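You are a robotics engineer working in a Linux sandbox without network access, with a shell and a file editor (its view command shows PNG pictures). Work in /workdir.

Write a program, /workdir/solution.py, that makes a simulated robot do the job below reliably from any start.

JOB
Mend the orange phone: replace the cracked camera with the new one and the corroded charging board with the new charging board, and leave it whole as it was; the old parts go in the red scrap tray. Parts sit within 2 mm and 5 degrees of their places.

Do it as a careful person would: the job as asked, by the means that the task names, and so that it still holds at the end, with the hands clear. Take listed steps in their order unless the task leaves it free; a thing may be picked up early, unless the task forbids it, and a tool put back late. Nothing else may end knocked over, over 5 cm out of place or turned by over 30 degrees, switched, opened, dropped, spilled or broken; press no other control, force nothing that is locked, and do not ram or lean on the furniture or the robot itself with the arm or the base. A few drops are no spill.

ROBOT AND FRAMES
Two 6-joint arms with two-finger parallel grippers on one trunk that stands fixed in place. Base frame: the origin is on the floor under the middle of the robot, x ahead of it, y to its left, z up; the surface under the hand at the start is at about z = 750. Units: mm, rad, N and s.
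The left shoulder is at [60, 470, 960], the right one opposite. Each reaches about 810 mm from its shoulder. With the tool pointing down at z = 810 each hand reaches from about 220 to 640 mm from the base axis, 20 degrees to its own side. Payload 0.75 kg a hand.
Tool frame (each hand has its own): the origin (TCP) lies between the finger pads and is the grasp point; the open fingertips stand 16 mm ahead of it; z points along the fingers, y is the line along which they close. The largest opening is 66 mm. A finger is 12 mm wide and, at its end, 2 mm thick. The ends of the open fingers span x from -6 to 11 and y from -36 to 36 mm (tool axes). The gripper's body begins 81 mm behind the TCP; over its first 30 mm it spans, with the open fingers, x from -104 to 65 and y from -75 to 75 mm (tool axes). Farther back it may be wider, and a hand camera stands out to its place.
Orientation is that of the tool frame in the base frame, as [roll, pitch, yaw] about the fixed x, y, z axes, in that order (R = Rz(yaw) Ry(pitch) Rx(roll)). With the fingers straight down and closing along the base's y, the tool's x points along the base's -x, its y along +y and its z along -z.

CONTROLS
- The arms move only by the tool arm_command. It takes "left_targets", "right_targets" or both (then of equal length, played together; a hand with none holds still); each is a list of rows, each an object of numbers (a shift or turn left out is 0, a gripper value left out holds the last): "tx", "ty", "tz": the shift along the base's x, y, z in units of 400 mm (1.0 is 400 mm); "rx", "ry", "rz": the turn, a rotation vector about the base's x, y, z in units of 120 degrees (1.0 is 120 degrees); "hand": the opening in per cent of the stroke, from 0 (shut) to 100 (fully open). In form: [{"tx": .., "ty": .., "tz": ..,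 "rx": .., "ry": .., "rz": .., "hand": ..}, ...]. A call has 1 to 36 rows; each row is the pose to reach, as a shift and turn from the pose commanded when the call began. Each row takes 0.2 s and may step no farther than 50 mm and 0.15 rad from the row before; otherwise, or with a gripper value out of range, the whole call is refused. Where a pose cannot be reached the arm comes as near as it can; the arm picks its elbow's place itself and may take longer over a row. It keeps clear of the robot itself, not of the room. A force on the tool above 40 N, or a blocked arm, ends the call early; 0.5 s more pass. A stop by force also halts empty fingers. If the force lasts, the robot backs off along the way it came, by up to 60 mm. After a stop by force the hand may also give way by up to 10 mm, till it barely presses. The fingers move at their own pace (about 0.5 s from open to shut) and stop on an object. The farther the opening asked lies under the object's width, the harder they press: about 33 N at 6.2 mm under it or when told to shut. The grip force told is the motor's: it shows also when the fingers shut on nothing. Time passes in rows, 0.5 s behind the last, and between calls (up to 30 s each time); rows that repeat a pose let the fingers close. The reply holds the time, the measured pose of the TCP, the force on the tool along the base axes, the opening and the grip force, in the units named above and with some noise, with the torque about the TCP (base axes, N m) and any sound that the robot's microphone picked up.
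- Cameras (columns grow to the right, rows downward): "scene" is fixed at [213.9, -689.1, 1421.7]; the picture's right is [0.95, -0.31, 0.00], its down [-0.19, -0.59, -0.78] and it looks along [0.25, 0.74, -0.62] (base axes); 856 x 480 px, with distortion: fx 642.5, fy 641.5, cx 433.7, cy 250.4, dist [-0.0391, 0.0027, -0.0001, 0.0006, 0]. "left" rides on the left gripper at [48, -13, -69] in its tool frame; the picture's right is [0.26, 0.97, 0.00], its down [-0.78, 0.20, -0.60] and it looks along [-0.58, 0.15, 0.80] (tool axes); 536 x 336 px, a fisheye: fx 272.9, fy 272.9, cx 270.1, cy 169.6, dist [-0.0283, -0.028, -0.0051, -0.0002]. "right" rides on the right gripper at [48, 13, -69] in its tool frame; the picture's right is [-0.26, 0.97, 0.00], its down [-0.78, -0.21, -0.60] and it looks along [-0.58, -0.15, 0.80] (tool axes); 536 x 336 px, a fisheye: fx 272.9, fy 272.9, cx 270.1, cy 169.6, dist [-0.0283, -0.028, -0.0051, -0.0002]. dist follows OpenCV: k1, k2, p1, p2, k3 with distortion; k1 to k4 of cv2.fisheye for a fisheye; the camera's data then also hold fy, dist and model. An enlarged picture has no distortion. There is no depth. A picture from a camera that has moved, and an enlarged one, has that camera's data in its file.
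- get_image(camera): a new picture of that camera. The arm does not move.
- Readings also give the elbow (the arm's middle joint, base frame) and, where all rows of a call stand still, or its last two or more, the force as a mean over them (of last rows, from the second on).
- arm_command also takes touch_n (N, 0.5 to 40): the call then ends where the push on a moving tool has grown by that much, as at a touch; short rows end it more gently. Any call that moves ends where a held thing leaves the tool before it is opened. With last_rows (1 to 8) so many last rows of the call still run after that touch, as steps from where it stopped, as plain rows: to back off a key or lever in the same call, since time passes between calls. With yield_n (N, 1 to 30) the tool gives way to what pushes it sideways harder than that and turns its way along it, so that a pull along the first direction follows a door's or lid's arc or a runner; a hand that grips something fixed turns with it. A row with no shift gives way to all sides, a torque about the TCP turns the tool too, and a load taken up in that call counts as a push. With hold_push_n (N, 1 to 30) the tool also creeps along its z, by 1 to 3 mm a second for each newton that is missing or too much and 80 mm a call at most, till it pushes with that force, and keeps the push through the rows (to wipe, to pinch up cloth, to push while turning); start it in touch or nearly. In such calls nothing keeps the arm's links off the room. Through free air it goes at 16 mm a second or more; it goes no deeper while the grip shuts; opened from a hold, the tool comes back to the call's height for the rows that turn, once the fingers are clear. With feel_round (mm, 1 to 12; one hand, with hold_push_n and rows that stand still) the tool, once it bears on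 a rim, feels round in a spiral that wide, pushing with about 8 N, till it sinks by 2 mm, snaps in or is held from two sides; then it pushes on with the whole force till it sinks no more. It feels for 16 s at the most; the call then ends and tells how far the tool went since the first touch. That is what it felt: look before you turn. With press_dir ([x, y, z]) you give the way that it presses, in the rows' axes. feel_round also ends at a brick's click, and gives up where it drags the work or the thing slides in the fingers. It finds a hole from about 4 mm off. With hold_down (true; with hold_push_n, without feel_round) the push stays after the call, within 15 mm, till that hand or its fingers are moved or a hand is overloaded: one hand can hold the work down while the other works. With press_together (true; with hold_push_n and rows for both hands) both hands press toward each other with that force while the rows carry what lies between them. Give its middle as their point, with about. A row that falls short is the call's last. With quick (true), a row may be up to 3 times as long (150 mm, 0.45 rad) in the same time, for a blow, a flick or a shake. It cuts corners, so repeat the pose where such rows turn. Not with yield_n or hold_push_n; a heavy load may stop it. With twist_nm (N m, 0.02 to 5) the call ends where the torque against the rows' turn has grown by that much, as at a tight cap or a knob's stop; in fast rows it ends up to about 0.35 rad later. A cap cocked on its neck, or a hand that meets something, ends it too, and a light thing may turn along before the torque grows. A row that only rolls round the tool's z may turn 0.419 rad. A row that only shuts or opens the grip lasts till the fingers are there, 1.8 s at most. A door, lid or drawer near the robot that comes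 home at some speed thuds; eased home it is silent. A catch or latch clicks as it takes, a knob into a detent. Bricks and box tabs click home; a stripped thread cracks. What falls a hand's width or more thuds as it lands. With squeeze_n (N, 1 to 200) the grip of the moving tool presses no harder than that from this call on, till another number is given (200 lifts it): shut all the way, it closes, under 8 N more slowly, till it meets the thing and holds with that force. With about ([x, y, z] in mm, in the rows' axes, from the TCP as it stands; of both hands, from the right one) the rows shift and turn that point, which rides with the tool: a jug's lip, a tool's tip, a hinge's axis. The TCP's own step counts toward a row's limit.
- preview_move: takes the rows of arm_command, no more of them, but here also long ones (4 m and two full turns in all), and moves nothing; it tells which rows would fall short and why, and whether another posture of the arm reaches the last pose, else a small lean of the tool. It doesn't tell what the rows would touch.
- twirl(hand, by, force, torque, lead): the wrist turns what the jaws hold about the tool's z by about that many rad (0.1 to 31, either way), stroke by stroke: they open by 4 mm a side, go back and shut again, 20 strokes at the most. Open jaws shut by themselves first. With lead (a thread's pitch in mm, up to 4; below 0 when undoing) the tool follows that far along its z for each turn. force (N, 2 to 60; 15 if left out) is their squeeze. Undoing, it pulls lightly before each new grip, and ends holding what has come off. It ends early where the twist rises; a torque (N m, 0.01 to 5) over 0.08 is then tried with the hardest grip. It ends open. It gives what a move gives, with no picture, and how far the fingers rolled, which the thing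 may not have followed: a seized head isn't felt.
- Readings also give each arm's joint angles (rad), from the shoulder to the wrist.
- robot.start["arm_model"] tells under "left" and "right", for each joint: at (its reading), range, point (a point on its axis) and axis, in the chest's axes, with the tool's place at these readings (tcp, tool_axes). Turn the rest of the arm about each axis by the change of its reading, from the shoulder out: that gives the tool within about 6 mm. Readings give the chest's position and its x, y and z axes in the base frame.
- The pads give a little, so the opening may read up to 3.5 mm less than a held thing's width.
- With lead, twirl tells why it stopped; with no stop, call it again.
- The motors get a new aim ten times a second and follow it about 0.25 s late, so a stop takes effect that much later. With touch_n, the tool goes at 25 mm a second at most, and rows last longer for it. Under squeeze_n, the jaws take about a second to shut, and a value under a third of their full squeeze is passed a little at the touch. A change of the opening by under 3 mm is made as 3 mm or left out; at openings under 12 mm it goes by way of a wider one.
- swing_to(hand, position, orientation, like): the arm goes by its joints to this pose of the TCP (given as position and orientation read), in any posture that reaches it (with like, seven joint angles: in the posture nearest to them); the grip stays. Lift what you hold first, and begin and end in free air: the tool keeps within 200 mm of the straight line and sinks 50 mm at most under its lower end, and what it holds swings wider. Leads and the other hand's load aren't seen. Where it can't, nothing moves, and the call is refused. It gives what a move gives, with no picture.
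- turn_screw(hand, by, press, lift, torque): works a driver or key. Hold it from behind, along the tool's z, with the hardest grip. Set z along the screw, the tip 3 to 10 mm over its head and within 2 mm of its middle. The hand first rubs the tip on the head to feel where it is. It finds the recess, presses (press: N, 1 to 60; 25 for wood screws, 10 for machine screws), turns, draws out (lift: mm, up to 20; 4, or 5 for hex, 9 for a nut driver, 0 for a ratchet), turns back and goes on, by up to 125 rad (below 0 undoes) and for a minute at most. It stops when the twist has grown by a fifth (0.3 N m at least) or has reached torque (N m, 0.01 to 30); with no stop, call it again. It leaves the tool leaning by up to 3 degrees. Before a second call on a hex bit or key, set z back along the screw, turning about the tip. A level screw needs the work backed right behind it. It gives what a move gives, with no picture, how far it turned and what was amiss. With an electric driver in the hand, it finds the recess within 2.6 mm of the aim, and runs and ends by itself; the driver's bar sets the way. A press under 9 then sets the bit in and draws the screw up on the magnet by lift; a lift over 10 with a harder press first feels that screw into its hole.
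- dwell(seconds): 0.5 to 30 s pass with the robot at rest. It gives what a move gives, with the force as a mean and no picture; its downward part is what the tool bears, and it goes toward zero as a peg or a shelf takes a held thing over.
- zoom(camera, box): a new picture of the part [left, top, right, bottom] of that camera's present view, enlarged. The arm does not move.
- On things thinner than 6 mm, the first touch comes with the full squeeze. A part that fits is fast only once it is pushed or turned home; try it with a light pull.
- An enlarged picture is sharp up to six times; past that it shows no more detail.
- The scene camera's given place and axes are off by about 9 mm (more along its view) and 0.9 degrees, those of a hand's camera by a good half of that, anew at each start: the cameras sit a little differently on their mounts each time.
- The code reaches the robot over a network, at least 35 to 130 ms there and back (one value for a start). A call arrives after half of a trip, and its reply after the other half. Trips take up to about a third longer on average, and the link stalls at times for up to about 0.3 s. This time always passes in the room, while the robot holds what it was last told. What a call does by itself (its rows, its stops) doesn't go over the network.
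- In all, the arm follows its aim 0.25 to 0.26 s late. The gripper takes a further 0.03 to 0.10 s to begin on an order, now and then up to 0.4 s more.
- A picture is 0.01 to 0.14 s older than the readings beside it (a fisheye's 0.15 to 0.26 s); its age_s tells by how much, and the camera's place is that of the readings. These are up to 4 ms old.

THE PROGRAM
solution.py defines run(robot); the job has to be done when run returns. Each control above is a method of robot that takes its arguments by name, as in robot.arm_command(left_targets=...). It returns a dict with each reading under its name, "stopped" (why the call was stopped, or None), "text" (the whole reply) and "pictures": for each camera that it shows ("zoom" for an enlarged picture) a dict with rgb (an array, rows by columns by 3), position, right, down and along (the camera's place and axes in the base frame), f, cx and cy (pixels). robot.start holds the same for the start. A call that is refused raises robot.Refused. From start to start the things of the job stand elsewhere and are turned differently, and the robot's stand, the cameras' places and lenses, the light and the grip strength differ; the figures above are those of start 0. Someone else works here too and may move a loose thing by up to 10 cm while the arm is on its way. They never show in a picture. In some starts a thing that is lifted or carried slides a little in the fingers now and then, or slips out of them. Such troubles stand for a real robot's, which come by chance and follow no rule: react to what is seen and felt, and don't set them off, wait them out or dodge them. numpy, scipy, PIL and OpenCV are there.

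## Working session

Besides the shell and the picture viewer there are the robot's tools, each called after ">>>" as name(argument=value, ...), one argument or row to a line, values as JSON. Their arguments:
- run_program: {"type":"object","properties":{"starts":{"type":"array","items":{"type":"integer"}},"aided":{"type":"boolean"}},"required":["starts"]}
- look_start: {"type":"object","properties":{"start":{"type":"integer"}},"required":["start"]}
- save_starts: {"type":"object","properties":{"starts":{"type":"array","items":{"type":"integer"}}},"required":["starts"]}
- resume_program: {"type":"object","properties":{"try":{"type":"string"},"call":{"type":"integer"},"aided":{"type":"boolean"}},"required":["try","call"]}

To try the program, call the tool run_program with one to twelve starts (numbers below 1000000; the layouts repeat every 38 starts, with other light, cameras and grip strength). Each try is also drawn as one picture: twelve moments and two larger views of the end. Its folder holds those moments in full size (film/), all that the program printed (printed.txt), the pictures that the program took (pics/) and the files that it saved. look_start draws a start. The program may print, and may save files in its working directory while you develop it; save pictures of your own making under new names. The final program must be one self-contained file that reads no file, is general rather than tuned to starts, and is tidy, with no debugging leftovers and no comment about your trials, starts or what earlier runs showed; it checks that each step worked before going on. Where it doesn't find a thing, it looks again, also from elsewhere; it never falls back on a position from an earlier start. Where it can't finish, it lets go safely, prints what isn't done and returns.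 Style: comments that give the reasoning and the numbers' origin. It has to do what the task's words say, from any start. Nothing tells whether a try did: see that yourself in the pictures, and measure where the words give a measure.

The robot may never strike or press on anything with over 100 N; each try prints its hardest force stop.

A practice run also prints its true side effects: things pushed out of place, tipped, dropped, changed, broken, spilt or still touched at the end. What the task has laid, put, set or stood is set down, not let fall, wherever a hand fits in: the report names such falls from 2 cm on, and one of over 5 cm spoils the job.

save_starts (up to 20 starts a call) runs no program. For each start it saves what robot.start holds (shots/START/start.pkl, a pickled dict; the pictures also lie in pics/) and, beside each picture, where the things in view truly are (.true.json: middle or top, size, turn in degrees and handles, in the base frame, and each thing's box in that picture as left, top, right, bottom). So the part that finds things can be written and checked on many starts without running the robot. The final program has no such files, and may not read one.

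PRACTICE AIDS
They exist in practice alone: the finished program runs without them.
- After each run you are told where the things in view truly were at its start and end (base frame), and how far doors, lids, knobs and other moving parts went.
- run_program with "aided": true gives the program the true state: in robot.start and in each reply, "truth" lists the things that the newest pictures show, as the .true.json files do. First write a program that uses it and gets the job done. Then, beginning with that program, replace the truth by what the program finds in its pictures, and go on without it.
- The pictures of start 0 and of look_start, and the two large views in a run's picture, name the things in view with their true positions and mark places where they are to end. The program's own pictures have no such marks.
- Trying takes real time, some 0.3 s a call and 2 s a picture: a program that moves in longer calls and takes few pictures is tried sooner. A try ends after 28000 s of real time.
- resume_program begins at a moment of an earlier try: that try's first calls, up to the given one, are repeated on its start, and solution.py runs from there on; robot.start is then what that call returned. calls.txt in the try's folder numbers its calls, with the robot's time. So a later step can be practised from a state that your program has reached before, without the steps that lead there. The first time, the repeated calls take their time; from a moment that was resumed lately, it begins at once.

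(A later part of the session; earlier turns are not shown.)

>>> run_program(
  starts=[30,31,32,33,34,35,36,37,1000,1001],
)

```text
start 30: the program ran to its end; ended at 730 s after 462 calls; force stops 0; side effects: none; picture: runs/045_start30/film.png
truly, at the start (base frame, mm): phone chassis middle [450.0, -194.0, 782.0], turned -90.0 degrees; new camera middle [401.0, -49.0, 764.0], turned -90.0 degrees; new charging board middle [339.0, -49.0, 763.0], turned -90.0 degrees; phone back middle [450.0, -194.0, 786.0], turned -90.0 degrees; red scrap tray top [519.0, -71.0, 754.0], turned -168.0 degrees; battery cell middle [325.0, -455.0, 763.0], turned -90.0 degrees; contact plate middle [440.0, -500.0, 762.0], turned -90.0 degrees; battery cell middle [325.0, -489.0, 763.0], turned -90.0 degrees; battery cell middle [325.0, -523.0, 763.0], turned -90.0 degrees; battery cell middle [325.0, -557.0, 763.0], turned -90.0 degrees; cell spacer middle [545.0, -500.0, 760.0], turned -90.0 degrees; battery cell middle [325.0, -591.0, 763.0], turned -90.0 degrees; battery cell middle [325.0, -625.0, 763.0], turned -90.0 degrees; power bank foot middle [465.0, -665.0, 762.0], turned -90.0 degrees; cleaning caddy middle [450.0, 147.0, 761.0], turned -90.0 degrees; metal sleeve middle [325.0, -735.0, 786.0], turned -90.0 degrees
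truly, at the end (base frame, mm): phone chassis middle [450.0, -194.0, 782.0], turned -90.0 degrees; new camera middle [501.0, -177.0, 786.0], turned -90.0 degrees; new charging board middle [428.0, -194.0, 785.0], turned -90.0 degrees; phone back middle [450.0, -194.0, 786.0], turned -90.0 degrees; cracked camera middle [495.0, -101.0, 757.0], turned -75.0 degrees; corroded charging board middle [516.0, -53.0, 756.0], turned -75.0 degrees; red scrap tray top [519.0, -71.0, 754.0], turned -168.0 degrees; battery cell middle [325.0, -455.0, 763.0], turned -90.0 degrees; battery cell middle [325.0, -489.0, 763.0], turned -90.0 degrees; polishing cloth middle [437.0, 439.0, 769.0], its own corners [[398.0, 439.0, 751.0], [456.0, 363.0, 751.0], [380.0, 464.0, 776.0], [455.0, 559.0, 751.0]], 23% lying open; cleaning caddy middle [450.0, 147.0, 761.0], turned -90.0 degrees; battery cell middle [325.0, -523.0, 763.0], turned -90.0 degrees; contact plate middle [440.0, -500.0, 762.0], turned -90.0 degrees; battery cell middle [325.0, -557.0, 763.0], turned -90.0 degrees; battery cell middle [325.0, -591.0, 763.0], turned -90.0 degrees; cell spacer middle [545.0, -500.0, 760.0], turned -90.0 degrees
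The phone is mended.

start 31: the program ran to its end; ended at 815 s after 508 calls; force stops 0; side effects: none; picture: runs/045_start31/film.png
truly, at the start (base frame, mm): phone chassis middle [450.0, -94.0, 782.0], turned -90.0 degrees; new camera middle [401.0, 51.0, 764.0], turned -90.0 degrees; new charging board middle [337.0, 50.0, 763.0], turned -92.0 degrees; phone back middle [450.0, -94.0, 786.0], turned -90.0 degrees; cracked camera middle [501.0, -77.0, 786.0], turned -90.0 degrees; red scrap tray top [520.0, 51.0, 754.0], turned -90.0 degrees; contact plate middle [440.0, -400.0, 762.0], turned -90.0 degrees; battery cell middle [325.0, -355.0, 763.0], turned -90.0 degrees; cell spacer middle [545.0, -400.0, 760.0], turned -90.0 degrees; battery cell middle [325.0, -389.0, 763.0], turned -90.0 degrees; cleaning caddy middle [450.0, 247.0, 761.0], turned -90.0 degrees; battery cell middle [325.0, -423.0, 763.0], turned -90.0 degrees; scrap tray middle [520.0, 51.0, 760.0], turned -90.0 degrees; battery cell middle [325.0, -457.0, 763.0], turned -90.0 degrees; battery cell middle [325.0, -491.0, 763.0], turned -90.0 degrees; battery cell middle [325.0, -525.0, 763.0], turned -90.0 degrees
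truly, at the end (base frame, mm): phone chassis middle [450.0, -94.0, 782.0], turned -90.0 degrees; new camera middle [501.0, -77.0, 786.0], turned -90.0 degrees; new charging board middle [428.0, -94.0, 785.0], turned -90.0 degrees; phone back middle [450.0, -94.0, 786.0], turned -90.0 degrees; cracked camera middle [490.0, 30.0, 757.0], turned -45.0 degrees; corroded charging board middle [515.0, 47.0, 756.0], turned -135.0 degrees; red scrap tray top [520.0, 51.0, 754.0], turned -90.0 degrees; battery cell middle [325.0, -355.0, 763.0], turned -90.0 degrees; battery cell middle [325.0, -389.0, 763.0], turned -90.0 degrees; battery cell middle [325.0, -423.0, 763.0], turned -90.0 degrees; battery cell middle [325.0, -457.0, 763.0], turned -90.0 degrees; cleaning caddy middle [450.0, 247.0, 761.0], turned -90.0 degrees; contact plate middle [440.0, -400.0, 762.0], turned -90.0 degrees; battery cell middle [325.0, -491.0, 763.0], turned -90.0 degrees; battery cell middle [325.0, -525.0, 763.0], turned -90.0 degrees; polishing cloth middle [437.0, 539.0, 769.0], its own corners [[398.0, 539.0, 751.0], [456.0, 463.0, 751.0], [380.0, 564.0, 776.0], [455.0, 659.0, 751.0]], 23% lying open
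The phone is mended.

start 32: the program ran to its end; ended at 879 s after 551 calls; force stops 0; side effects: none; picture: runs/045_start32/film.png
truly, at the start (base frame, mm): phone chassis middle [450.0, -94.0, 782.0], turned -90.0 degrees; new camera middle [401.0, 51.0, 764.0], turned -90.0 degrees; new charging board middle [339.0, 51.0, 763.0], turned -90.0 degrees; phone back middle [450.0, -94.0, 786.0], turned -90.0 degrees; red scrap tray top [519.0, 61.0, 754.0], turned -170.0 degrees; battery cell middle [325.0, -355.0, 763.0], turned -90.0 degrees; battery cell middle [325.0, -389.0, 763.0], turned -90.0 degrees; contact plate middle [440.0, -400.0, 762.0], turned -90.0 degrees; battery cell middle [325.0, -423.0, 763.0], turned -90.0 degrees; battery cell middle [325.0, -457.0, 763.0], turned -90.0 degrees; cell spacer middle [545.0, -400.0, 760.0], turned -90.0 degrees; battery cell middle [325.0, -491.0, 763.0], turned -90.0 degrees; battery cell middle [325.0, -525.0, 763.0], turned -90.0 degrees; cleaning caddy middle [450.0, 247.0, 761.0], turned -90.0 degrees; scrap tray middle [519.0, 61.0, 760.0], turned -170.0 degrees; power bank foot middle [465.0, -565.0, 762.0], turned -90.0 degrees
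truly, at the end (base frame, mm): phone chassis middle [450.0, -94.0, 782.0], turned -90.0 degrees; new camera middle [501.0, -77.0, 786.0], turned -90.0 degrees; new charging board middle [428.0, -94.0, 785.0], turned -90.0 degrees; phone back middle [450.0, -94.0, 786.0], turned -90.0 degrees; cracked camera middle [505.0, 26.0, 757.0], turned -44.0 degrees; corroded charging board middle [525.0, 65.0, 756.0], turned -135.0 degrees; red scrap tray top [519.0, 61.0, 754.0], turned -170.0 degrees; battery cell middle [325.0, -355.0, 763.0], turned -90.0 degrees; battery cell middle [325.0, -389.0, 763.0], turned -90.0 degrees; battery cell middle [325.0, -423.0, 763.0], turned -90.0 degrees; battery cell middle [325.0, -457.0, 763.0], turned -90.0 degrees; contact plate middle [440.0, -400.0, 762.0], turned -90.0 degrees; cleaning caddy middle [450.0, 247.0, 761.0], turned -90.0 degrees; battery cell middle [325.0, -491.0, 763.0], turned -90.0 degrees; battery cell middle [325.0, -525.0, 763.0], turned -90.0 degrees; cell spacer middle [545.0, -400.0, 760.0], turned -90.0 degrees
Trying again: stopped in row 10 (left hand): the held thing left the tool; the commanded pose is now the measured one
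Trying again: stopped in row 11 (right hand): the held thing left the tool; the commanded pose is now the measured one
The phone is mended.

start 33: the program ran to its end; ended at 873 s after 530 calls; force stops 0; side effects: none; picture: runs/045_start33/film.png
truly, at the start (base frame, mm): phone chassis middle [450.0, -144.0, 782.0], turned -90.0 degrees; new camera middle [401.0, 1.0, 764.0], turned -90.0 degrees; new charging board middle [339.0, 1.0, 763.0], turned -90.0 degrees; phone back middle [450.0, -144.0, 786.0], turned -90.0 degrees; red scrap tray top [520.0, 1.0, 754.0], turned -90.0 degrees; cleaning caddy middle [450.0, 197.0, 761.0], turned -90.0 degrees; scrap tray middle [520.0, 1.0, 760.0], turned -90.0 degrees; battery cell middle [325.0, -405.0, 763.0], turned -90.0 degrees; battery cell middle [325.0, -439.0, 763.0], turned -90.0 degrees; contact plate middle [440.0, -450.0, 762.0], turned -90.0 degrees; battery cell middle [325.0, -473.0, 763.0], turned -90.0 degrees; battery cell middle [325.0, -507.0, 763.0], turned -90.0 degrees; cell spacer middle [545.0, -450.0, 760.0], turned -90.0 degrees; battery cell middle [325.0, -541.0, 763.0], turned -90.0 degrees; leaflet middle [749.0, -31.0, 883.0], turned -96.0 degrees
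truly, at the end (base frame, mm): phone chassis middle [450.0, -144.0, 782.0], turned -90.0 degrees; new camera middle [501.0, -127.0, 786.0], turned -90.0 degrees; new charging board middle [428.0, -144.0, 785.0], turned -90.0 degrees; phone back middle [450.0, -144.0, 786.0], turned -90.0 degrees; cracked camera middle [486.0, -20.0, 757.0], turned -60.0 degrees; corroded charging board middle [535.0, 6.0, 756.0], turned -45.0 degrees; red scrap tray top [520.0, 1.0, 754.0], turned -90.0 degrees; battery cell middle [325.0, -405.0, 763.0], turned -90.0 degrees; battery cell middle [325.0, -439.0, 763.0], turned -90.0 degrees; battery cell middle [325.0, -473.0, 763.0], turned -90.0 degrees; cleaning caddy middle [450.0, 197.0, 761.0], turned -90.0 degrees; contact plate middle [440.0, -450.0, 762.0], turned -90.0 degrees; battery cell middle [325.0, -507.0, 763.0], turned -90.0 degrees; polishing cloth middle [437.0, 489.0, 769.0], its own corners [[397.0, 489.0, 751.0], [456.0, 413.0, 751.0], [380.0, 514.0, 776.0], [455.0, 609.0, 751.0]], 23% lying open; battery cell middle [325.0, -541.0, 763.0], turned -90.0 degrees; battery cell middle [325.0, -575.0, 763.0], turned -90.0 degrees
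The phone is mended.

start 34: the program ran to its end; ended at 1002 s after 656 calls; force stops 0; side effects: none; picture: runs/045_start34/film.png
truly, at the start (base frame, mm): phone chassis middle [500.0, -144.0, 782.0], turned -90.0 degrees; new camera middle [451.0, 1.0, 764.0], turned -90.0 degrees; new charging board middle [389.0, 1.0, 763.0], turned -90.0 degrees; phone back middle [500.0, -144.0, 786.0], turned -90.0 degrees; red scrap tray top [563.0, -16.0, 754.0], turned 90.0 degrees; battery cell middle [375.0, -405.0, 763.0], turned -90.0 degrees; battery cell middle [375.0, -439.0, 763.0], turned -90.0 degrees; cleaning caddy middle [500.0, 197.0, 761.0], turned -90.0 degrees; scrap tray middle [563.0, -16.0, 760.0], turned 90.0 degrees; battery cell middle [375.0, -473.0, 763.0], turned -90.0 degrees; contact plate middle [490.0, -450.0, 762.0], turned -90.0 degrees; battery cell middle [375.0, -507.0, 763.0], turned -90.0 degrees; battery cell middle [375.0, -541.0, 763.0], turned -90.0 degrees; cell spacer middle [595.0, -450.0, 760.0], turned -90.0 degrees; battery cell middle [375.0, -575.0, 763.0], turned -90.0 degrees
truly, at the end (base frame, mm): phone chassis middle [500.0, -144.0, 782.0], turned -90.0 degrees; new camera middle [551.0, -127.0, 786.0], turned -90.0 degrees; new charging board middle [478.0, -144.0, 785.0], turned -90.0 degrees; phone back middle [500.0, -144.0, 786.0], turned -90.0 degrees; cracked camera middle [530.0, -33.0, 757.0], turned -60.0 degrees; corroded charging board middle [575.0, -3.0, 756.0], turned -60.0 degrees; red scrap tray top [563.0, -16.0, 754.0], turned 90.0 degrees; battery cell middle [375.0, -405.0, 763.0], turned -90.0 degrees; battery cell middle [375.0, -439.0, 763.0], turned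 -90.0 degrees; battery cell middle [375.0, -473.0, 763.0], turned -90.0 degrees; battery cell middle [375.0, -507.0, 763.0], turned -90.0 degrees; contact plate middle [490.0, -450.0, 762.0], turned -90.0 degrees; cleaning caddy middle [500.0, 197.0, 761.0], turned -90.0 degrees; battery cell middle [375.0, -541.0, 763.0], turned -90.0 degrees; polishing cloth middle [487.0, 489.0, 769.0], its own corners [[448.0, 489.0, 751.0], [506.0, 413.0, 751.0], [430.0, 514.0, 776.0], [505.0, 609.0, 751.0]], 23% lying open; battery cell middle [375.0, -575.0, 763.0], turned -90.0 degrees
Trying again: the new camera does not click in
The phone is mended.

start 35: the program ran to its end; ended at 859 s after 535 calls; force stops 0; side effects: none; picture: runs/045_start35/film.png
truly, at the start (base frame, mm): phone chassis middle [450.0, -94.0, 782.0], turned -90.0 degrees; new camera middle [401.0, 51.0, 764.0], turned -90.0 degrees; new charging board middle [339.0, 51.0, 763.0], turned -90.0 degrees; phone back middle [450.0, -94.0, 786.0], turned -90.0 degrees; red scrap tray top [520.0, 51.0, 754.0], turned -90.0 degrees; battery cell middle [325.0, -355.0, 763.0], turned -90.0 degrees; battery cell middle [325.0, -389.0, 763.0], turned -90.0 degrees; contact plate middle [440.0, -400.0, 762.0], turned -90.0 degrees; battery cell middle [325.0, -423.0, 763.0], turned -90.0 degrees; battery cell middle [325.0, -457.0, 763.0], turned -90.0 degrees; scrap tray middle [520.0, 51.0, 760.0], turned -90.0 degrees; cleaning caddy middle [450.0, 247.0, 761.0], turned -90.0 degrees; cell spacer middle [545.0, -400.0, 760.0], turned -90.0 degrees; battery cell middle [325.0, -491.0, 763.0], turned -90.0 degrees; battery cell middle [325.0, -525.0, 763.0], turned -90.0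 degrees; power bank foot middle [465.0, -565.0, 762.0], turned -90.0 degrees
truly, at the end (base frame, mm): phone chassis middle [450.0, -94.0, 782.0], turned -90.0 degrees; new camera middle [501.0, -77.0, 786.0], turned -90.0 degrees; new charging board middle [428.0, -94.0, 785.0], turned -90.0 degrees; phone back middle [450.0, -94.0, 786.0], turned -90.0 degrees; cracked camera middle [491.0, 31.0, 757.0], turned -45.0 degrees; corroded charging board middle [530.0, 46.0, 756.0], turned -135.0 degrees; red scrap tray top [520.0, 51.0, 754.0], turned -90.0 degrees; battery cell middle [325.0, -355.0, 763.0], turned -90.0 degrees; battery cell middle [325.0, -389.0, 763.0], turned -90.0 degrees; battery cell middle [325.0, -423.0, 763.0], turned -90.0 degrees; battery cell middle [325.0, -457.0, 763.0], turned -90.0 degrees; contact plate middle [440.0, -400.0, 762.0], turned -90.0 degrees; cleaning caddy middle [450.0, 247.0, 761.0], turned -90.0 degrees; battery cell middle [325.0, -491.0, 763.0], turned -90.0 degrees; battery cell middle [325.0, -525.0, 763.0], turned -90.0 degrees; cell spacer middle [545.0, -400.0, 760.0], turned -90.0 degrees
Trying again: stopped in row 14 (right hand): the held thing left the tool; the commanded pose is now the measured one
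The phone is mended.

start 36: the program ran to its end; ended at 906 s after 564 calls; force stops 0; side effects: none; picture: runs/045_start36/film.png
truly, at the start (base frame, mm): phone chassis middle [450.0, -94.0, 782.0], turned -90.0 degrees; new camera middle [401.0, 51.0, 764.0], turned -90.0 degrees; new charging board middle [339.0, 51.0, 763.0], turned -90.0 degrees; phone back middle [450.0, -94.0, 786.0], turned -90.0 degrees; red scrap tray top [520.0, 51.0, 754.0], turned -90.0 degrees; battery cell middle [325.0, -355.0, 763.0], turned -90.0 degrees; battery cell middle [325.0, -389.0, 763.0], turned -90.0 degrees; battery cell middle [325.0, -423.0, 763.0], turned -90.0 degrees; contact plate middle [440.0, -400.0, 762.0], turned -90.0 degrees; battery cell middle [325.0, -457.0, 763.0], turned -90.0 degrees; cleaning caddy middle [450.0, 247.0, 761.0], turned -90.0 degrees; scrap tray middle [520.0, 51.0, 760.0], turned -90.0 degrees; battery cell middle [325.0, -491.0, 763.0], turned -90.0 degrees; cell spacer middle [545.0, -400.0, 760.0], turned -90.0 degrees; battery cell middle [325.0, -525.0, 763.0], turned -90.0 degrees; power bank foot middle [465.0, -565.0, 762.0], turned -90.0 degrees
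truly, at the end (base frame, mm): phone chassis middle [450.0, -94.0, 782.0], turned -90.0 degrees; new camera middle [501.0, -77.0, 786.0], turned -91.0 degrees; new charging board middle [428.0, -94.0, 785.0], turned -90.0 degrees; phone back middle [450.0, -94.0, 786.0], turned -90.0 degrees; cracked camera middle [492.0, 31.0, 757.0], turned -45.0 degrees; corroded charging board middle [529.0, 46.0, 756.0], turned -135.0 degrees; red scrap tray top [520.0, 51.0, 754.0], turned -90.0 degrees; battery cell middle [325.0, -355.0, 763.0], turned -90.0 degrees; battery cell middle [325.0, -389.0, 763.0], turned -90.0 degrees; battery cell middle [325.0, -423.0, 763.0], turned -90.0 degrees; battery cell middle [325.0, -457.0, 763.0], turned -90.0 degrees; contact plate middle [440.0, -400.0, 762.0], turned -90.0 degrees; battery cell middle [325.0, -491.0, 763.0], turned -90.0 degrees; cleaning caddy middle [450.0, 247.0, 761.0], turned -90.0 degrees; battery cell middle [325.0, -525.0, 763.0], turned -90.0 degrees; cell spacer middle [545.0, -400.0, 760.0], turned -90.0 degrees
Trying again: stopped in row 14 (left hand): the held thing left the tool; the commanded pose is now the measured one
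Trying again: stopped in row 29 (right hand): the held thing left the tool; the commanded pose is now the measured one
The phone is mended.

start 37: the program ran to its end; ended at 3110 s after 1838 calls; force stops 0; side effects: none; picture: runs/045_start37/film.png
truly, at the start (base frame, mm): phone chassis middle [450.0, -94.0, 782.0], turned -90.0 degrees; new camera middle [401.0, 51.0, 764.0], turned -90.0 degrees; new charging board middle [339.0, 51.0, 763.0], turned -90.0 degrees; phone back middle [450.0, -94.0, 786.0], turned -90.0 degrees; red scrap tray top [509.0, 44.0, 754.0], turned 175.0 degrees; battery cell middle [325.0, -355.0, 763.0], turned -90.0 degrees; battery cell middle [325.0, -389.0, 763.0], turned -90.0 degrees; contact plate middle [440.0, -400.0, 762.0], turned -90.0 degrees; battery cell middle [325.0, -423.0, 763.0], turned -90.0 degrees; battery cell middle [325.0, -457.0, 763.0], turned -90.0 degrees; cell spacer middle [545.0, -400.0, 760.0], turned -90.0 degrees; scrap tray middle [509.0, 44.0, 760.0], turned 175.0 degrees; battery cell middle [325.0, -491.0, 763.0], turned -90.0 degrees; cleaning caddy middle [450.0, 247.0, 761.0], turned -90.0 degrees; battery cell middle [325.0, -525.0, 763.0], turned -90.0 degrees
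truly, at the end (base frame, mm): phone chassis middle [450.0, -94.0, 782.0], turned -90.0 degrees; new camera middle [501.0, -77.0, 786.0], turned -92.0 degrees; new charging board middle [339.0, 51.0, 763.0], turned -90.0 degrees; mainboard cover middle [480.0, -260.0, 753.0], turned 0.0 degrees; speaker housing middle [407.0, -260.0, 753.0], turned 0.0 degrees; slim battery middle [330.0, -215.0, 752.0], turned -90.0 degrees; phone back middle [451.0, -198.0, 753.0], turned -90.0 degrees; cracked camera middle [496.0, 22.0, 757.0], turned -150.0 degrees; corroded charging board middle [428.0, -94.0, 785.0], turned -90.0 degrees; red scrap tray top [510.0, 45.0, 754.0], turned 175.0 degrees; battery cell middle [325.0, -355.0, 763.0], turned -90.0 degrees; battery cell middle [325.0, -389.0, 763.0], turned -90.0 degrees; battery cell middle [325.0, -423.0, 763.0], turned -90.0 degrees; battery cell middle [325.0, -457.0, 763.0], turned -90.0 degrees; contact plate middle [440.0, -400.0, 762.0], turned -90.0 degrees; cleaning caddy middle [450.0, 247.0, 761.0], turned -90.0 degrees
nd the battery
Trying again: the fingers do not get round the battery
Trying again: the fingers do not get round the battery
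Trying again: the fingers have missed the battery
Trying again: the fingers have missed the battery
Trying again: the fingers do not get round the battery
Trying again: the fingers do not get round the battery
Trying again: the fingers do not get round the battery
Trying again: the fingers do not get round the battery
Trying again: the fingers do not get round the battery
Trying again: the fingers do not get round the battery
Trying again: the fingers do not get round the battery
Trying again: the fingers do not get round the cracked camera
Trying again: the fingers do not get round the cracked camera
Trying again: the fingers do not get round the cracked camera
Trying again: the fingers do not get round the cracked camera
Trying again: the fingers do not get round the cracked camera
Trying again: the fingers do not get round the cracked camera
Trying again: the cracked camera is not where it was
Trying again: the cracked camera has come to rest on something
Trying again: the fingers do not get round the corroded charging board
Trying again: the fingers do not get round the corroded charging board
Trying again: the fingers do not get round the corroded charging board
Trying again: the fingers do not get round the corroded charging board
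Trying again: the fingers do not get round the corroded charging board
Trying again: the fingers do not get round the corroded charging board
Trying again: the fingers do not get round the corroded charging board
Trying again: the fingers do not get round the corroded charging board
Trying again: the fingers do not get round the corroded charging board
Trying again: the fingers do not get round the corroded charging board
Trying again: the fingers do not get round the corroded charging board
Trying again: the fingers do not get round the corroded charging board
Trying again: the fingers do not get round the corroded charging board
Trying again: the fingers do not get round the corroded charging board
Trying again: the fingers do not get round the corroded charging board
Trying again: the fingers do not get round the corroded charging board
Stopped: the corroded charging board could not be put in the scrap tray. Not done: corroded charging board in the scrap tray; new charging board in the phone; mainboard cover in the phone; speaker housing in the phone; battery in the phone; phone back in the phone.

start 1000: the program ran to its end; ended at 895 s after 567 calls; force stops 0; side effects: none; picture: runs/045_start1000/film.png
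truly, at the start (base frame, mm): phone chassis middle [500.0, -144.0, 782.0], turned -90.0 degrees; new camera middle [451.0, 1.0, 764.0], turned -90.0 degrees; new charging board middle [389.0, 1.0, 763.0], turned -90.0 degrees; phone back middle [500.0, -144.0, 786.0], turned -90.0 degrees; red scrap tray top [570.0, 1.0, 754.0], turned -90.0 degrees; battery cell middle [375.0, -405.0, 763.0], turned -90.0 degrees; cleaning caddy middle [500.0, 197.0, 761.0], turned -90.0 degrees; battery cell middle [375.0, -439.0, 763.0], turned -90.0 degrees; scrap tray middle [570.0, 1.0, 760.0], turned -90.0 degrees; battery cell middle [375.0, -473.0, 763.0], turned -90.0 degrees; contact plate middle [490.0, -450.0, 762.0], turned -90.0 degrees; battery cell middle [375.0, -507.0, 763.0], turned -90.0 degrees; battery cell middle [375.0, -541.0, 763.0], turned -90.0 degrees; cell spacer middle [595.0, -450.0, 760.0], turned -90.0 degrees; battery cell middle [375.0, -575.0, 763.0], turned -90.0 degrees
truly, at the end (base frame, mm): phone chassis middle [500.0, -144.0, 782.0], turned -90.0 degrees; new camera middle [551.0, -127.0, 786.0], turned -90.0 degrees; new charging board middle [478.0, -144.0, 785.0], turned -90.0 degrees; phone back middle [500.0, -144.0, 786.0], turned -90.0 degrees; cracked camera middle [537.0, -15.0, 757.0], turned -45.0 degrees; corroded charging board middle [575.0, -4.0, 756.0], turned -135.0 degrees; red scrap tray top [570.0, 1.0, 754.0], turned -90.0 degrees; battery cell middle [375.0, -405.0, 763.0], turned -90.0 degrees; battery cell middle [375.0, -439.0, 763.0], turned -90.0 degrees; battery cell middle [375.0, -473.0, 763.0], turned -90.0 degrees; battery cell middle [375.0, -507.0, 763.0], turned -90.0 degrees; contact plate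 middle [490.0, -450.0, 762.0], turned -90.0 degrees; cleaning caddy middle [500.0, 197.0, 761.0], turned -90.0 degrees; battery cell middle [375.0, -541.0, 763.0], turned -90.0 degrees; polishing cloth middle [487.0, 489.0, 769.0], its own corners [[448.0, 489.0, 751.0], [506.0, 413.0, 751.0], [430.0, 514.0, 776.0], [505.0, 609.0, 751.0]], 23% lying open; battery cell middle [375.0, -575.0, 763.0], turned -90.0 degrees
The phone is mended.

start 1001: the program ran to its end; ended at 874 s after 564 calls; force stops 0; side effects: none; picture: runs/045_start1001/film.png
truly, at the start (base frame, mm): phone chassis middle [500.0, -144.0, 782.0], turned -90.0 degrees; new camera middle [451.0, 1.0, 764.0], turned -90.0 degrees; new charging board middle [389.0, 1.0, 763.0], turned -90.0 degrees; phone back middle [500.0, -144.0, 786.0], turned -90.0 degrees; red scrap tray top [570.0, 1.0, 754.0], turned -90.0 degrees; cleaning caddy middle [500.0, 197.0, 761.0], turned -90.0 degrees; scrap tray middle [570.0, 1.0, 760.0], turned -90.0 degrees; battery cell middle [375.0, -405.0, 763.0], turned -90.0 degrees; battery cell middle [375.0, -439.0, 763.0], turned -90.0 degrees; battery cell middle [375.0, -473.0, 763.0], turned -90.0 degrees; contact plate middle [490.0, -450.0, 762.0], turned -90.0 degrees; battery cell middle [375.0, -507.0, 763.0], turned -90.0 degrees; battery cell middle [375.0, -541.0, 763.0], turned -90.0 degrees
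truly, at the end (base frame, mm): phone chassis middle [500.0, -144.0, 782.0], turned -90.0 degrees; new charging board middle [478.0, -144.0, 785.0], turned -90.0 degrees; phone back middle [500.0, -144.0, 786.0], turned -90.0 degrees; cracked camera middle [537.0, -16.0, 757.0], turned -60.0 degrees; corroded charging board middle [560.0, -2.0, 756.0], turned -135.0 degrees; red scrap tray top [570.0, 1.0, 754.0], turned -90.0 degrees; battery cell middle [375.0, -405.0, 763.0], turned -90.0 degrees; battery cell middle [375.0, -439.0, 763.0], turned -90.0 degrees; battery cell middle [375.0, -473.0, 763.0], turned -90.0 degrees; battery cell middle [375.0, -507.0, 763.0], turned -90.0 degrees; cleaning caddy middle [500.0, 197.0, 761.0], turned -90.0 degrees; contact plate middle [490.0, -450.0, 762.0], turned -90.0 degrees; battery cell middle [375.0, -541.0, 763.0], turned -90.0 degrees; polishing cloth middle [487.0, 489.0, 769.0], its own corners [[447.0, 489.0, 751.0], [506.0, 413.0, 751.0], [430.0, 514.0, 776.0], [505.0, 609.0, 751.0]], 23% lying open; battery cell middle [375.0, -575.0, 763.0], turned -90.0 degrees; cell spacer middle [595.0, -450.0, 760.0], turned -90.0 degrees
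The phone is mended.
```

View /workdir/runs/045_start37/film.png

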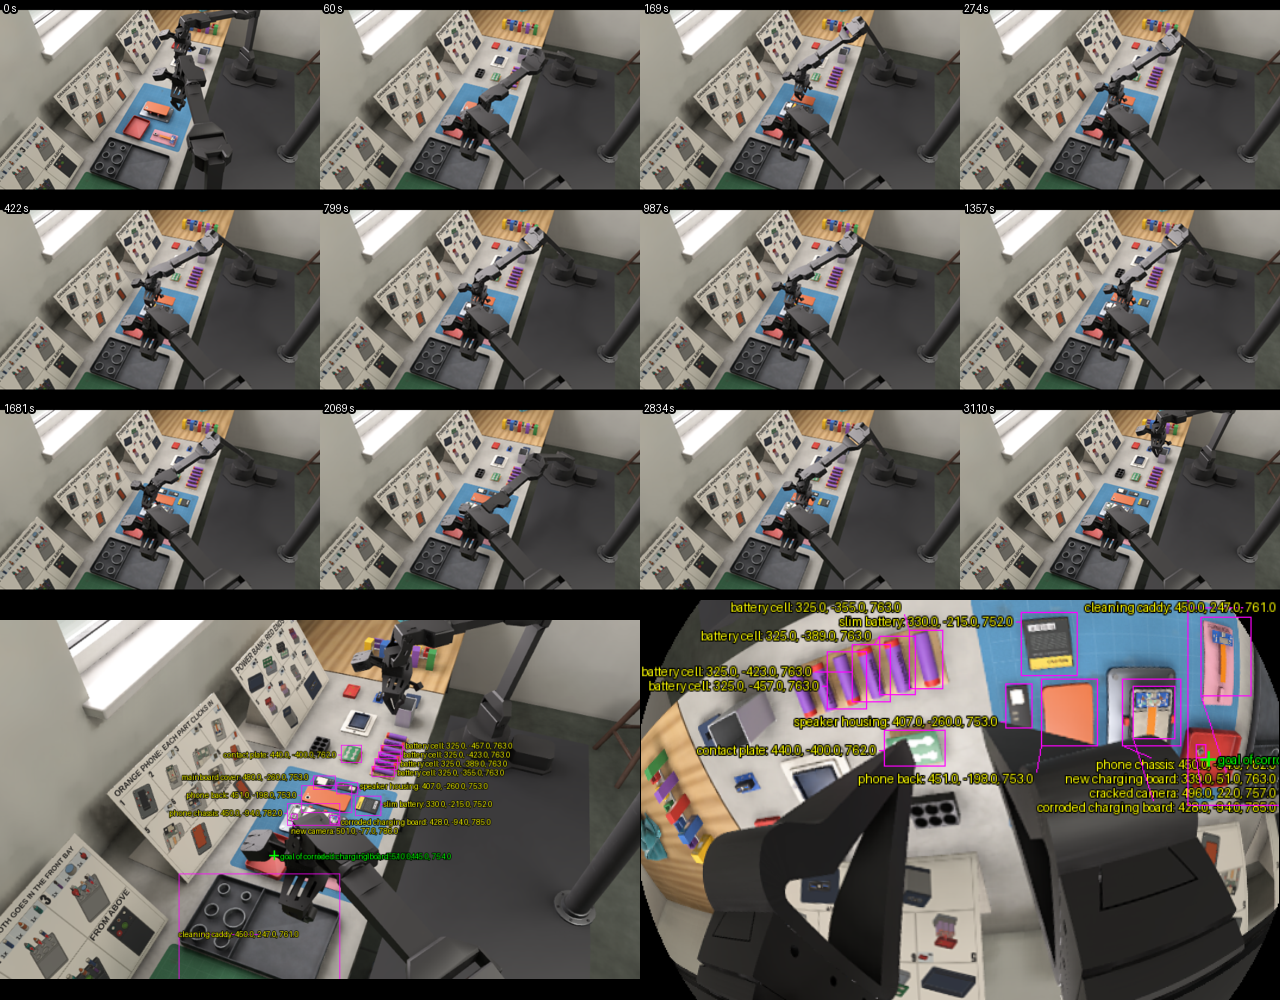

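```bash
cd /workdir; ls runs/045_start37 | head; cat runs/045_start37/printed.txt | head -20; ls runs/045_start37/pics | wc -l; sed -n 1,140p runs/045_start37/calls.txt | cut -c1-200
```

```text
calls.txt
film
film.png
pics
printed.txt
solution.py
Trying again: the fingers do not get round the battery
Trying again: the fingers do not get round the battery
Trying again: the fingers do not get round the battery
Trying again: the fingers do not get round the battery
Trying again: the fingers have missed the battery
Trying again: the fingers have missed the battery
Trying again: the fingers do not get round the battery
Trying again: the fingers do not get round the battery
Trying again: the fingers do not get round the battery
Trying again: the fingers do not get round the battery
Trying again: the fingers do not get round the battery
Trying again: the fingers do not get round the battery
Trying again: the fingers do not get round the battery
Trying again: the fingers do not get round the cracked camera
Trying again: the fingers do not get round the cracked camera
Trying again: the fingers do not get round the cracked camera
Trying again: the fingers do not get round the cracked camera
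Trying again: the fingers do not get round the cracked camera
Trying again: the fingers do not get round the cracked camera
Trying again: the cracked camera is not where it was
1226
1 1.7 s swing_to
2 3.1 s swing_to
3 5.1 s arm_command
4 6.2 s arm_command
5 6.3 s zoom
6 6.4 s zoom
7 7.6 s arm_command
8 7.6 s zoom
9 7.7 s zoom
10 8.2 s zoom
11 11.1 s arm_command
12 11.3 s zoom
13 11.4 s zoom
14 18.1 s arm_command
15 18.3 s zoom
16 18.4 s zoom
17 23.1 s arm_command
18 23.3 s zoom
19 23.4 s zoom
20 34.0 s arm_command
21 34.2 s zoom
22 34.3 s zoom
23 40.2 s arm_command
24 40.4 s zoom
25 40.5 s zoom
26 44.5 s arm_command
27 44.8 s zoom
28 44.9 s zoom
29 50.1 s arm_command
30 50.4 s zoom
31 50.5 s zoom
32 60.2 s arm_command
33 61.7 s arm_command
34 62.0 s zoom
35 62.1 s zoom
36 67.1 s arm_command
37 68.6 s arm_command
38 68.9 s zoom
39 69.0 s zoom
40 80.7 s arm_command
41 81.0 s zoom
42 81.0 s zoom
43 85.8 s arm_command
44 86.0 s zoom
45 86.1 s zoom
46 99.7 s arm_command
47 100.0 s zoom
48 100.1 s zoom
49 105.2 s arm_command
50 105.6 s zoom
51 105.7 s zoom
52 117.5 s arm_command
53 117.7 s zoom
54 117.8 s zoom
55 121.2 s arm_command
56 121.5 s zoom
57 121.6 s zoom
58 124.5 s arm_command
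59 126.1 s arm_command
60 127.7 s arm_command
61 129.2 s arm_command
62 130.8 s arm_command
63 132.4 s arm_command
64 134.0 s arm_command
65 136.0 s arm_command
66 137.5 s arm_command
67 138.7 s arm_command
68 139.0 s zoom
69 139.1 s zoom
70 143.7 s arm_command
71 146.6 s arm_command
72 149.6 s arm_command
73 151.8 s arm_command
74 152.1 s zoom
75 152.1 s zoom
76 156.8 s arm_command
77 157.1 s zoom
78 157.2 s zoom
79 159.8 s arm_command
80 161.4 s arm_command
81 163.5 s arm_command
82 165.5 s arm_command
83 166.7 s arm_command
84 169.3 s arm_command
85 169.5 s zoom
86 169.6 s zoom
87 174.0 s arm_command
88 174.2 s zoom
89 174.3 s zoom
90 177.4 s arm_command
91 177.7 s zoom
92 177.7 s zoom
93 180.5 s arm_command
94 182.5 s arm_command
95 184.1 s arm_command
96 185.7 s arm_command
97 187.2 s arm_command
98 188.8 s arm_command
99 190.6 s arm_command
100 190.8 s zoom
101 190.9 s zoom
102 194.0 s arm_command
103 195.9 s arm_command
104 197.5 s arm_command
105 199.1 s arm_command
106 200.6 s arm_command
107 202.2 s arm_command
108 204.0 s arm_command
109 204.4 s zoom
110 204.5 s zoom
111 207.4 s arm_command
112 209.0 s arm_command
113 210.6 s arm_command
114 212.5 s arm_command
115 214.1 s arm_command
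116 215.7 s arm_command
117 217.2 s arm_command
118 218.8 s arm_command
119 220.6 s arm_command
120 220.9 s zoom
121 220.9 s zoom
122 224.0 s arm_command
123 225.6 s arm_command
124 227.5 s arm_command
125 229.1 s arm_command
126 230.7 s arm_command
127 232.2 s arm_command
128 233.8 s arm_command
129 235.0 s arm_command
130 238.2 s arm_command
131 239.0 s swing_to
132 242.0 s arm_command
133 242.2 s zoom
134 242.3 s zoom
135 247.6 s arm_command
136 247.8 s zoom
137 247.9 s zoom
138 259.4 s arm_command
139 259.7 s zoom
140 259.8 s zoom
```

```bash
cd /workdir && cat dev/build.py dev/harness.py dev/off.py dev/replay.py
```

```text
"""build.py final | build.py dev [checkpoint.pkl] | build.py EXPERIMENT.py [checkpoint.pkl]"""
import sys,glob,re,base64,zlib
src=''.join(open(f).read() for f in sorted(glob.glob('/workdir/src/*.py')))
if sys.argv[1]=='final':
    out='\n'.join(l for l in src.split('\n') if not l.endswith('#DEV')); out=re.sub(r'\n{4,}','\n\n\n',out)
else:
    out=src.replace('def run(robot):','def main(robot):')+open('/workdir/dev/harness.py').read()+(open(sys.argv[1]).read() if sys.argv[1]!='dev' else '')
    if len(sys.argv)>2:
        out+='\nSTATE=%r\nCALLS[0]=%s\n'%(base64.b64encode(zlib.compress(open(sys.argv[2],'rb').read())),re.search(r'ck_(\d+)',sys.argv[2]).group(1))
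open('/workdir/solution.py','w').write(out); open('/workdir/dev/lib.py','w').write(src)
compile(out,'solution.py','exec')


# ---- development harness
import pickle, time, sys, traceback, io, base64, zlib
np.set_printoptions(precision=2, suppress=True, linewidth=200)
LIMIT = [2500]; LOG = []; OUT = open('out.txt', 'w'); CALLS = [0]; T0 = time.time(); JOB = []; TRUTH = {}; STATE = None
class Rec:
    def __init__(s, robot):
        s._r = robot; s.start = robot.start; s.Refused = robot.Refused
        for t in robot.start.get('truth') or []: TRUTH[t['name']] = t
    def __getattr__(s, n):
        if n.startswith('__'): raise AttributeError(n)
        f = getattr(s._r, n)
        def g(**kw):
            if CALLS[0] > LIMIT[0]: raise KeyError('limit')
            r = f(**kw); CALLS[0] += 1
            k = dict(r)
            if k.get('pictures'):
                k['pictures'] = {c: dict(p, rgb=cv2.imencode('.jpg', p['rgb'], [cv2.IMWRITE_JPEG_QUALITY, 97, cv2.IMWRITE_JPEG_SAMPLING_FACTOR, cv2.IMWRITE_JPEG_SAMPLING_FACTOR_444])[1].tobytes()) for c, p in k['pictures'].items()}
                r['pictures'][list(r['pictures'])[0]]['call'] = CALLS[0]
                for t in r.get('truth') or []:
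                    if 'centre' in t and t['name'] in TRUTH and t['name'] != 'battery cell' and norm(np.subtract(t['centre'], TRUTH[t['name']]['centre'])) > 6 and not (JOB and JOB[0].load and JOB[0].load.name in t['name']) and TRUTH[t['name']].get('free', 1):
                        say('   TRUTH moved', t['name'], TRUTH[t['name']]['centre'], '->', t['centre'], t['yaw'], t['tilt'])
                    TRUTH[t['name']] = dict(t, free=not (JOB and JOB[0].load and JOB[0].load.name in t['name']))
            LOG.append((n, kw, k))
            extra = [l for l in r.get('text', '').split('\n') if l.startswith('heard') or n not in ('zoom', 'get_image') and not l.startswith(('left_', 'right_', 'chest', 'clock', 'right joints', 'left joints', 'stops so far'))]
            if extra or r.get('stopped'): say('   TEXT', extra or r.get('stopped'))
            return r
        return g
def say(*a): print('[%d]' % CALLS[0], *a, file=OUT, flush=True)
_View = View.__init__
def _vinit(s, picture): _View(s, picture); s.call = picture.get('call', 0)
View.__init__ = _vinit
def rel(part, place):
    ph = JOB[0].phone if JOB and JOB[0].phone is not None else np.eye(4); p = inv(ph) @ place; f = carry(p, part.shape.foot)
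    s = '%s %s yaw %.1f tilt %.1f' % (part.name, f, yaw_of(p) / DEG, tilt_of(p) / DEG)
    if norm(f - part.shape.foot) < 16: s += ' off %s' % (f - part.shape.foot)
    t, c = TRUTH.get(part.name.replace('battery', 'slim battery')), TRUTH.get('phone chassis')
    if t and c: s += ' |true %s %.0f %.0f' % (np.r_[np.subtract(t['centre'], c['centre'])[:2], t['foot_top_z'][0] - 750].round(0), t['yaw'] + 90, t['tilt'])
    return s
def note(kind, *a):
    if kind == 'fit': pass
    elif kind == 'follow': LOG.append(('follow', CALLS[0], a))
    elif kind == 'settle': say('      settle', a[0], a[1][:3], a[1][3:] / DEG)
    elif kind == 'view': LOG.append(('view', a[0].call, a[0].pose.copy(), *a[1:]))
    elif kind == 'checkpoint': JOB[:] = [a[0]]; checkpoint(*a)
    elif kind in ('spot', 'inspected', 'see', 'load', 'sunk'):
        LOG.append(('part', CALLS[0], kind, a[0].name, a[1].copy(), a[2], [(s.name, p.copy()) for s, p in JOB[0].scene(a[0])] if JOB else []))
        say(kind, rel(a[0], a[1]), *(['%.2f' % x if np.isscalar(x) else np.r_[x[:3], x[3:] / DEG] for x in a[2:]]))
    elif kind == 'plan': say('PLAN', a[1], a[2], 'grip', a[3].frame[:2, 3], round(yaw_of(a[3].frame) / DEG), 'lean %.0f' % (np.arccos(-a[3].tool[2, 2]) / DEG), rel(a[0], a[4]).split('|')[0], '%.1f' % a[5])
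    elif kind == 'down': say('   down', a[0][:3], a[0][3:] / DEG)
    elif kind == 'phone': say(kind, a[0][:3, 3], yaw_of(a[0]) / DEG, a[1])
    else: say(kind, *a)
class _P(pickle.Pickler):
    def persistent_id(s, o):
        if isinstance(o, Rec): return 'robot'
        if isinstance(o, Shape): return 'shape ' + o.name
        if isinstance(o, type) and o.__name__ in ('Hand', 'Job', 'Part', 'Grip'): return 'class ' + o.__name__
def checkpoint(job, name):
    b = io.BytesIO(); _P(b).dump((job, name, TRUTH)); open('ck_%d.pkl' % CALLS[0], 'wb').write(b.getvalue())
    say('==== STEP', name, *((job.steps()[-name][0].name, job.steps()[-name][1]) if name else ('review',)), 'real %.0f' % (time.time() - T0))
def restore(blob, robot):
    class U(pickle.Unpickler):
        def persistent_load(s, p): return robot if p == 'robot' else SHAPES[p[6:]] if p.startswith('shape') else globals()[p[6:]]
    job, left, truth = U(io.BytesIO(zlib.decompress(base64.b64decode(blob)))).load(); TRUTH.update(truth); JOB[:] = [job]
    global Hand
    keep, Hand = Hand, lambda *a: None
    fresh = object.__new__(Job); _init(fresh, robot); Hand = keep
    for old, new in zip(job.parts, fresh.parts):
        old.__dict__.update({k: v for k, v in new.__dict__.items() if k not in ('place', 'sure') and (k in ('grips', 'least', 'shape') or k not in old.__dict__)})
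    for k, v in fresh.__dict__.items(): job.__dict__.setdefault(k, v)
    return job, left
_init = Job.__init__
def _jinit(s, robot): _init(s, robot); JOB[:] = [s]
Job.__init__ = _jinit
def experiment(robot):
    if STATE is None: return main(robot)
    job, left = restore(STATE, robot); steps = job.steps()[12 - left:] if len(job.steps()) == 12 else job.steps()[-left:]
    Job.__new__ = lambda cls, robot: job; Job.__init__ = lambda s, r: None; Job.survey = lambda s: None
    full = Job.steps; first = [True]
    Job.steps = lambda s: steps if first and first.pop() else full(s)
    main(robot)
def run(robot):
    robot = Rec(robot)
    try: experiment(robot)
    except Exception as e:
        say(traceback.format_exc()); print('EXC', repr(e))
    finally:
        pickle.dump(LOG, open('log.pkl', 'wb')); say('real time %.0f' % (time.time() - T0))
import sys,pickle; sys.path.insert(0,'/workdir/dev')
from lib import *
np.set_printoptions(precision=2,suppress=True,linewidth=200)
class Run:
    def __init__(s,name,first=0):
        s.L=pickle.load(open(f'/workdir/runs/{name}/log.pkl','rb')); s.views={}; s.replies={}; s.parts=[]; n=first
        for e in s.L:
            if e[0]=='part': s.parts.append(e[1:]); continue
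            if e[0] in('fit','follow','settle','start'): continue
            if e[0]=='view':
                if e[1] in s.views: v=s.views[e[1]]; v.pose=e[2]; v.known=True; v.extra=e[3:]; v.fingers=(finger_shape(e[4]),e[3])
                continue
            n+=1; s.replies[n]=e
            for c,p in (e[2].get('pictures') or {}).items():
                v=View(dict(p,rgb=cv2.imdecode(np.frombuffer(p['rgb'],np.uint8),1))); v.call=n; v.known=False; v.truth=e[2].get('truth'); s.views[n]=v
def bgr(v): return np.ascontiguousarray(v.rgb[:,:,::-1])
def rect(v,x0,x1,y0,y1,z,k,ticks=5,gain=1):
    X,Y=np.meshgrid(np.arange(x0,x1,1/k),np.arange(y1,y0,-1/k)); uv=v.pixels(carry(inv(v.pose),np.stack([X,Y,np.full_like(X,z)],-1))).astype(np.float32)
    im=cv2.remap(bgr(v),uv[...,0],uv[...,1],cv2.INTER_CUBIC)
    if gain!=1: im=(255*(im/255)**(1/gain)).astype(np.uint8)
    if ticks:
        for x in np.arange(np.ceil(x0/ticks)*ticks,x1,ticks):
            u=int(round((x-x0)*k)); cv2.line(im,(u,0),(u,6),(0,255,255)); cv2.putText(im,'%g'%x,(u-8,16),0,.36,(0,255,255))
            for y in np.arange(np.ceil(y0/ticks)*ticks,y1,ticks): cv2.circle(im,(u,int(round((y1-y)*k))),1,(255,0,255),-1)
        for y in np.arange(np.ceil(y0/ticks)*ticks,y1,ticks):
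            w=int(round((y1-y)*k)); cv2.line(im,(0,w),(6,w),(0,255,255)); cv2.putText(im,'%g'%y,(8,w+3),0,.36,(0,255,255))
    cv2.putText(im,'#%s z=%g'%(v.call,z),(30,im.shape[0]-6),0,.45,(0,255,0))
    return im
def sheet(ims,cols,out='/workdir/pics/t.png',scale=1):
    h=max(i.shape[0] for i in ims); w=max(i.shape[1] for i in ims)
    ims=[cv2.copyMakeBorder(i,0,h-i.shape[0],0,w-i.shape[1],0) for i in ims]
    while len(ims)%cols: ims.append(np.zeros_like(ims[0]))
    im=np.vstack([np.hstack(ims[i:i+cols]) for i in range(0,len(ims),cols)])
    if scale!=1: im=cv2.resize(im,None,fx=scale,fy=scale,interpolation=cv2.INTER_AREA if scale<1 else cv2.INTER_CUBIC)
    cv2.imwrite(out,im)
def lab(v,gain=1):
    im=bgr(v)
    if gain!=1: im=(255*(im/255)**(1/gain)).astype(np.uint8)
    cv2.putText(im,'#%s'%v.call,(4,14),0,.5,(0,255,0)); return im

I4=np.eye(4); LAST={}
import lib
lib.SHAPES
def _note(kind,*a):
    if kind=='fit': LAST['fit']=a
lib.note=_note
def drawfit(k=1,gain=1.2,crop=None):
    S,X,hit,left,bl=LAST['fit']; out=[]; n=0; pix=np.vstack([v.pixels(carry(A@X,e.points)) for v,A,e in S])
    for v,_,e in S:
        im=lab(v,gain); im=cv2.resize(im,None,fx=k,fy=k,interpolation=cv2.INTER_CUBIC)
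        for p,h in zip(pix[n:n+len(e)],hit[n:n+len(e)]):
            q=((p+.5)*k-.5).round().astype(int)
            if 0<=q[0]<im.shape[1] and 0<=q[1]<im.shape[0]: im[q[1],q[0]]=(0,255,0) if h else (255,0,255)
        if crop:
            c=np.clip((pix[n:n+len(e)].mean(0)*k).astype(int)-crop//2,0,im.shape[0]-crop); im=im[c[1]:c[1]+crop,c[0]:c[0]+crop]
        n+=len(e); out.append(im)
    return out
def hidden(v): return [carry(inv(v.pose)@v.fingers[1],b) for b in v.fingers[0].blocks]
import io
def ck(path):
    class U(pickle.Unpickler):
        def persistent_load(s,p): return None if p=='robot' else lib.SHAPES[p[6:]] if p.startswith('shape') else getattr(lib,p[6:])
    return U(open(path,'rb')).load()[0]
SH={'phone back':BACK,'battery':BATTERY,'speaker housing':SPEAKER,'mainboard cover':COVER,'cracked camera':CAMERA,'new camera':CAMERA,'corroded charging board':BOARD,'new charging board':BOARD,'scrap tray':TRAY}
def refit(R,call,sigma=None,nv=2,kind=None):
    c,k,name,place,share,scene=[p for p in R.parts if p[0]==call and (kind is None or p[1]==kind)][0]
    V=[R.views[n] for n in sorted(R.views) if n<=call][-nv:]
    q,s=measure(V,[(lib.SHAPES[n],p) for n,p in scene],SH[name],place,spread(.02,.02) if sigma is None else sigma)
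    return q,s,V
"""Replay a logged try from a checkpoint up to a call, and hand over the Job."""
import sys,glob,re; sys.path.insert(0,'/workdir/dev')
from off import *
import lib
class Done(BaseException): pass
class Fake:
    class Refused(Exception): pass
    def __init__(s,R,n,last): s.R,s.n,s.last=R,n,last
    def __getattr__(s,name):
        if name.startswith('__'): raise AttributeError(name)
        def f(**kw):
            if s.n>=s.last: raise Done()
            s.n+=1; n,k,r=s.R.replies[s.n]
            if n!=name: raise RuntimeError('diverged at %d: %s for %s'%(s.n,name,n))
            r=dict(r)
            if r.get('pictures'): r['pictures']={c:dict(p,rgb=cv2.imdecode(np.frombuffer(p['rgb'],np.uint8),1)) for c,p in r['pictures'].items()}
            return r
        return f
def state(name,call):
    n=max(k for k in (int(re.search(r'ck_(\d+)',f).group(1)) for f in glob.glob(f'/workdir/runs/{name}/ck_*.pkl')) if k<=call)
    return ck(f'/workdir/runs/{name}/ck_{n}.pkl'),n
def scene_at(R,call):
    """the scene as logged last before this call"""
    c,k,name,place,share,scene=[p for p in R.parts if p[0]<=call][-1]
    return [(lib.SHAPES[n],p) for n,p in scene]+[(SH[name],place)]
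```

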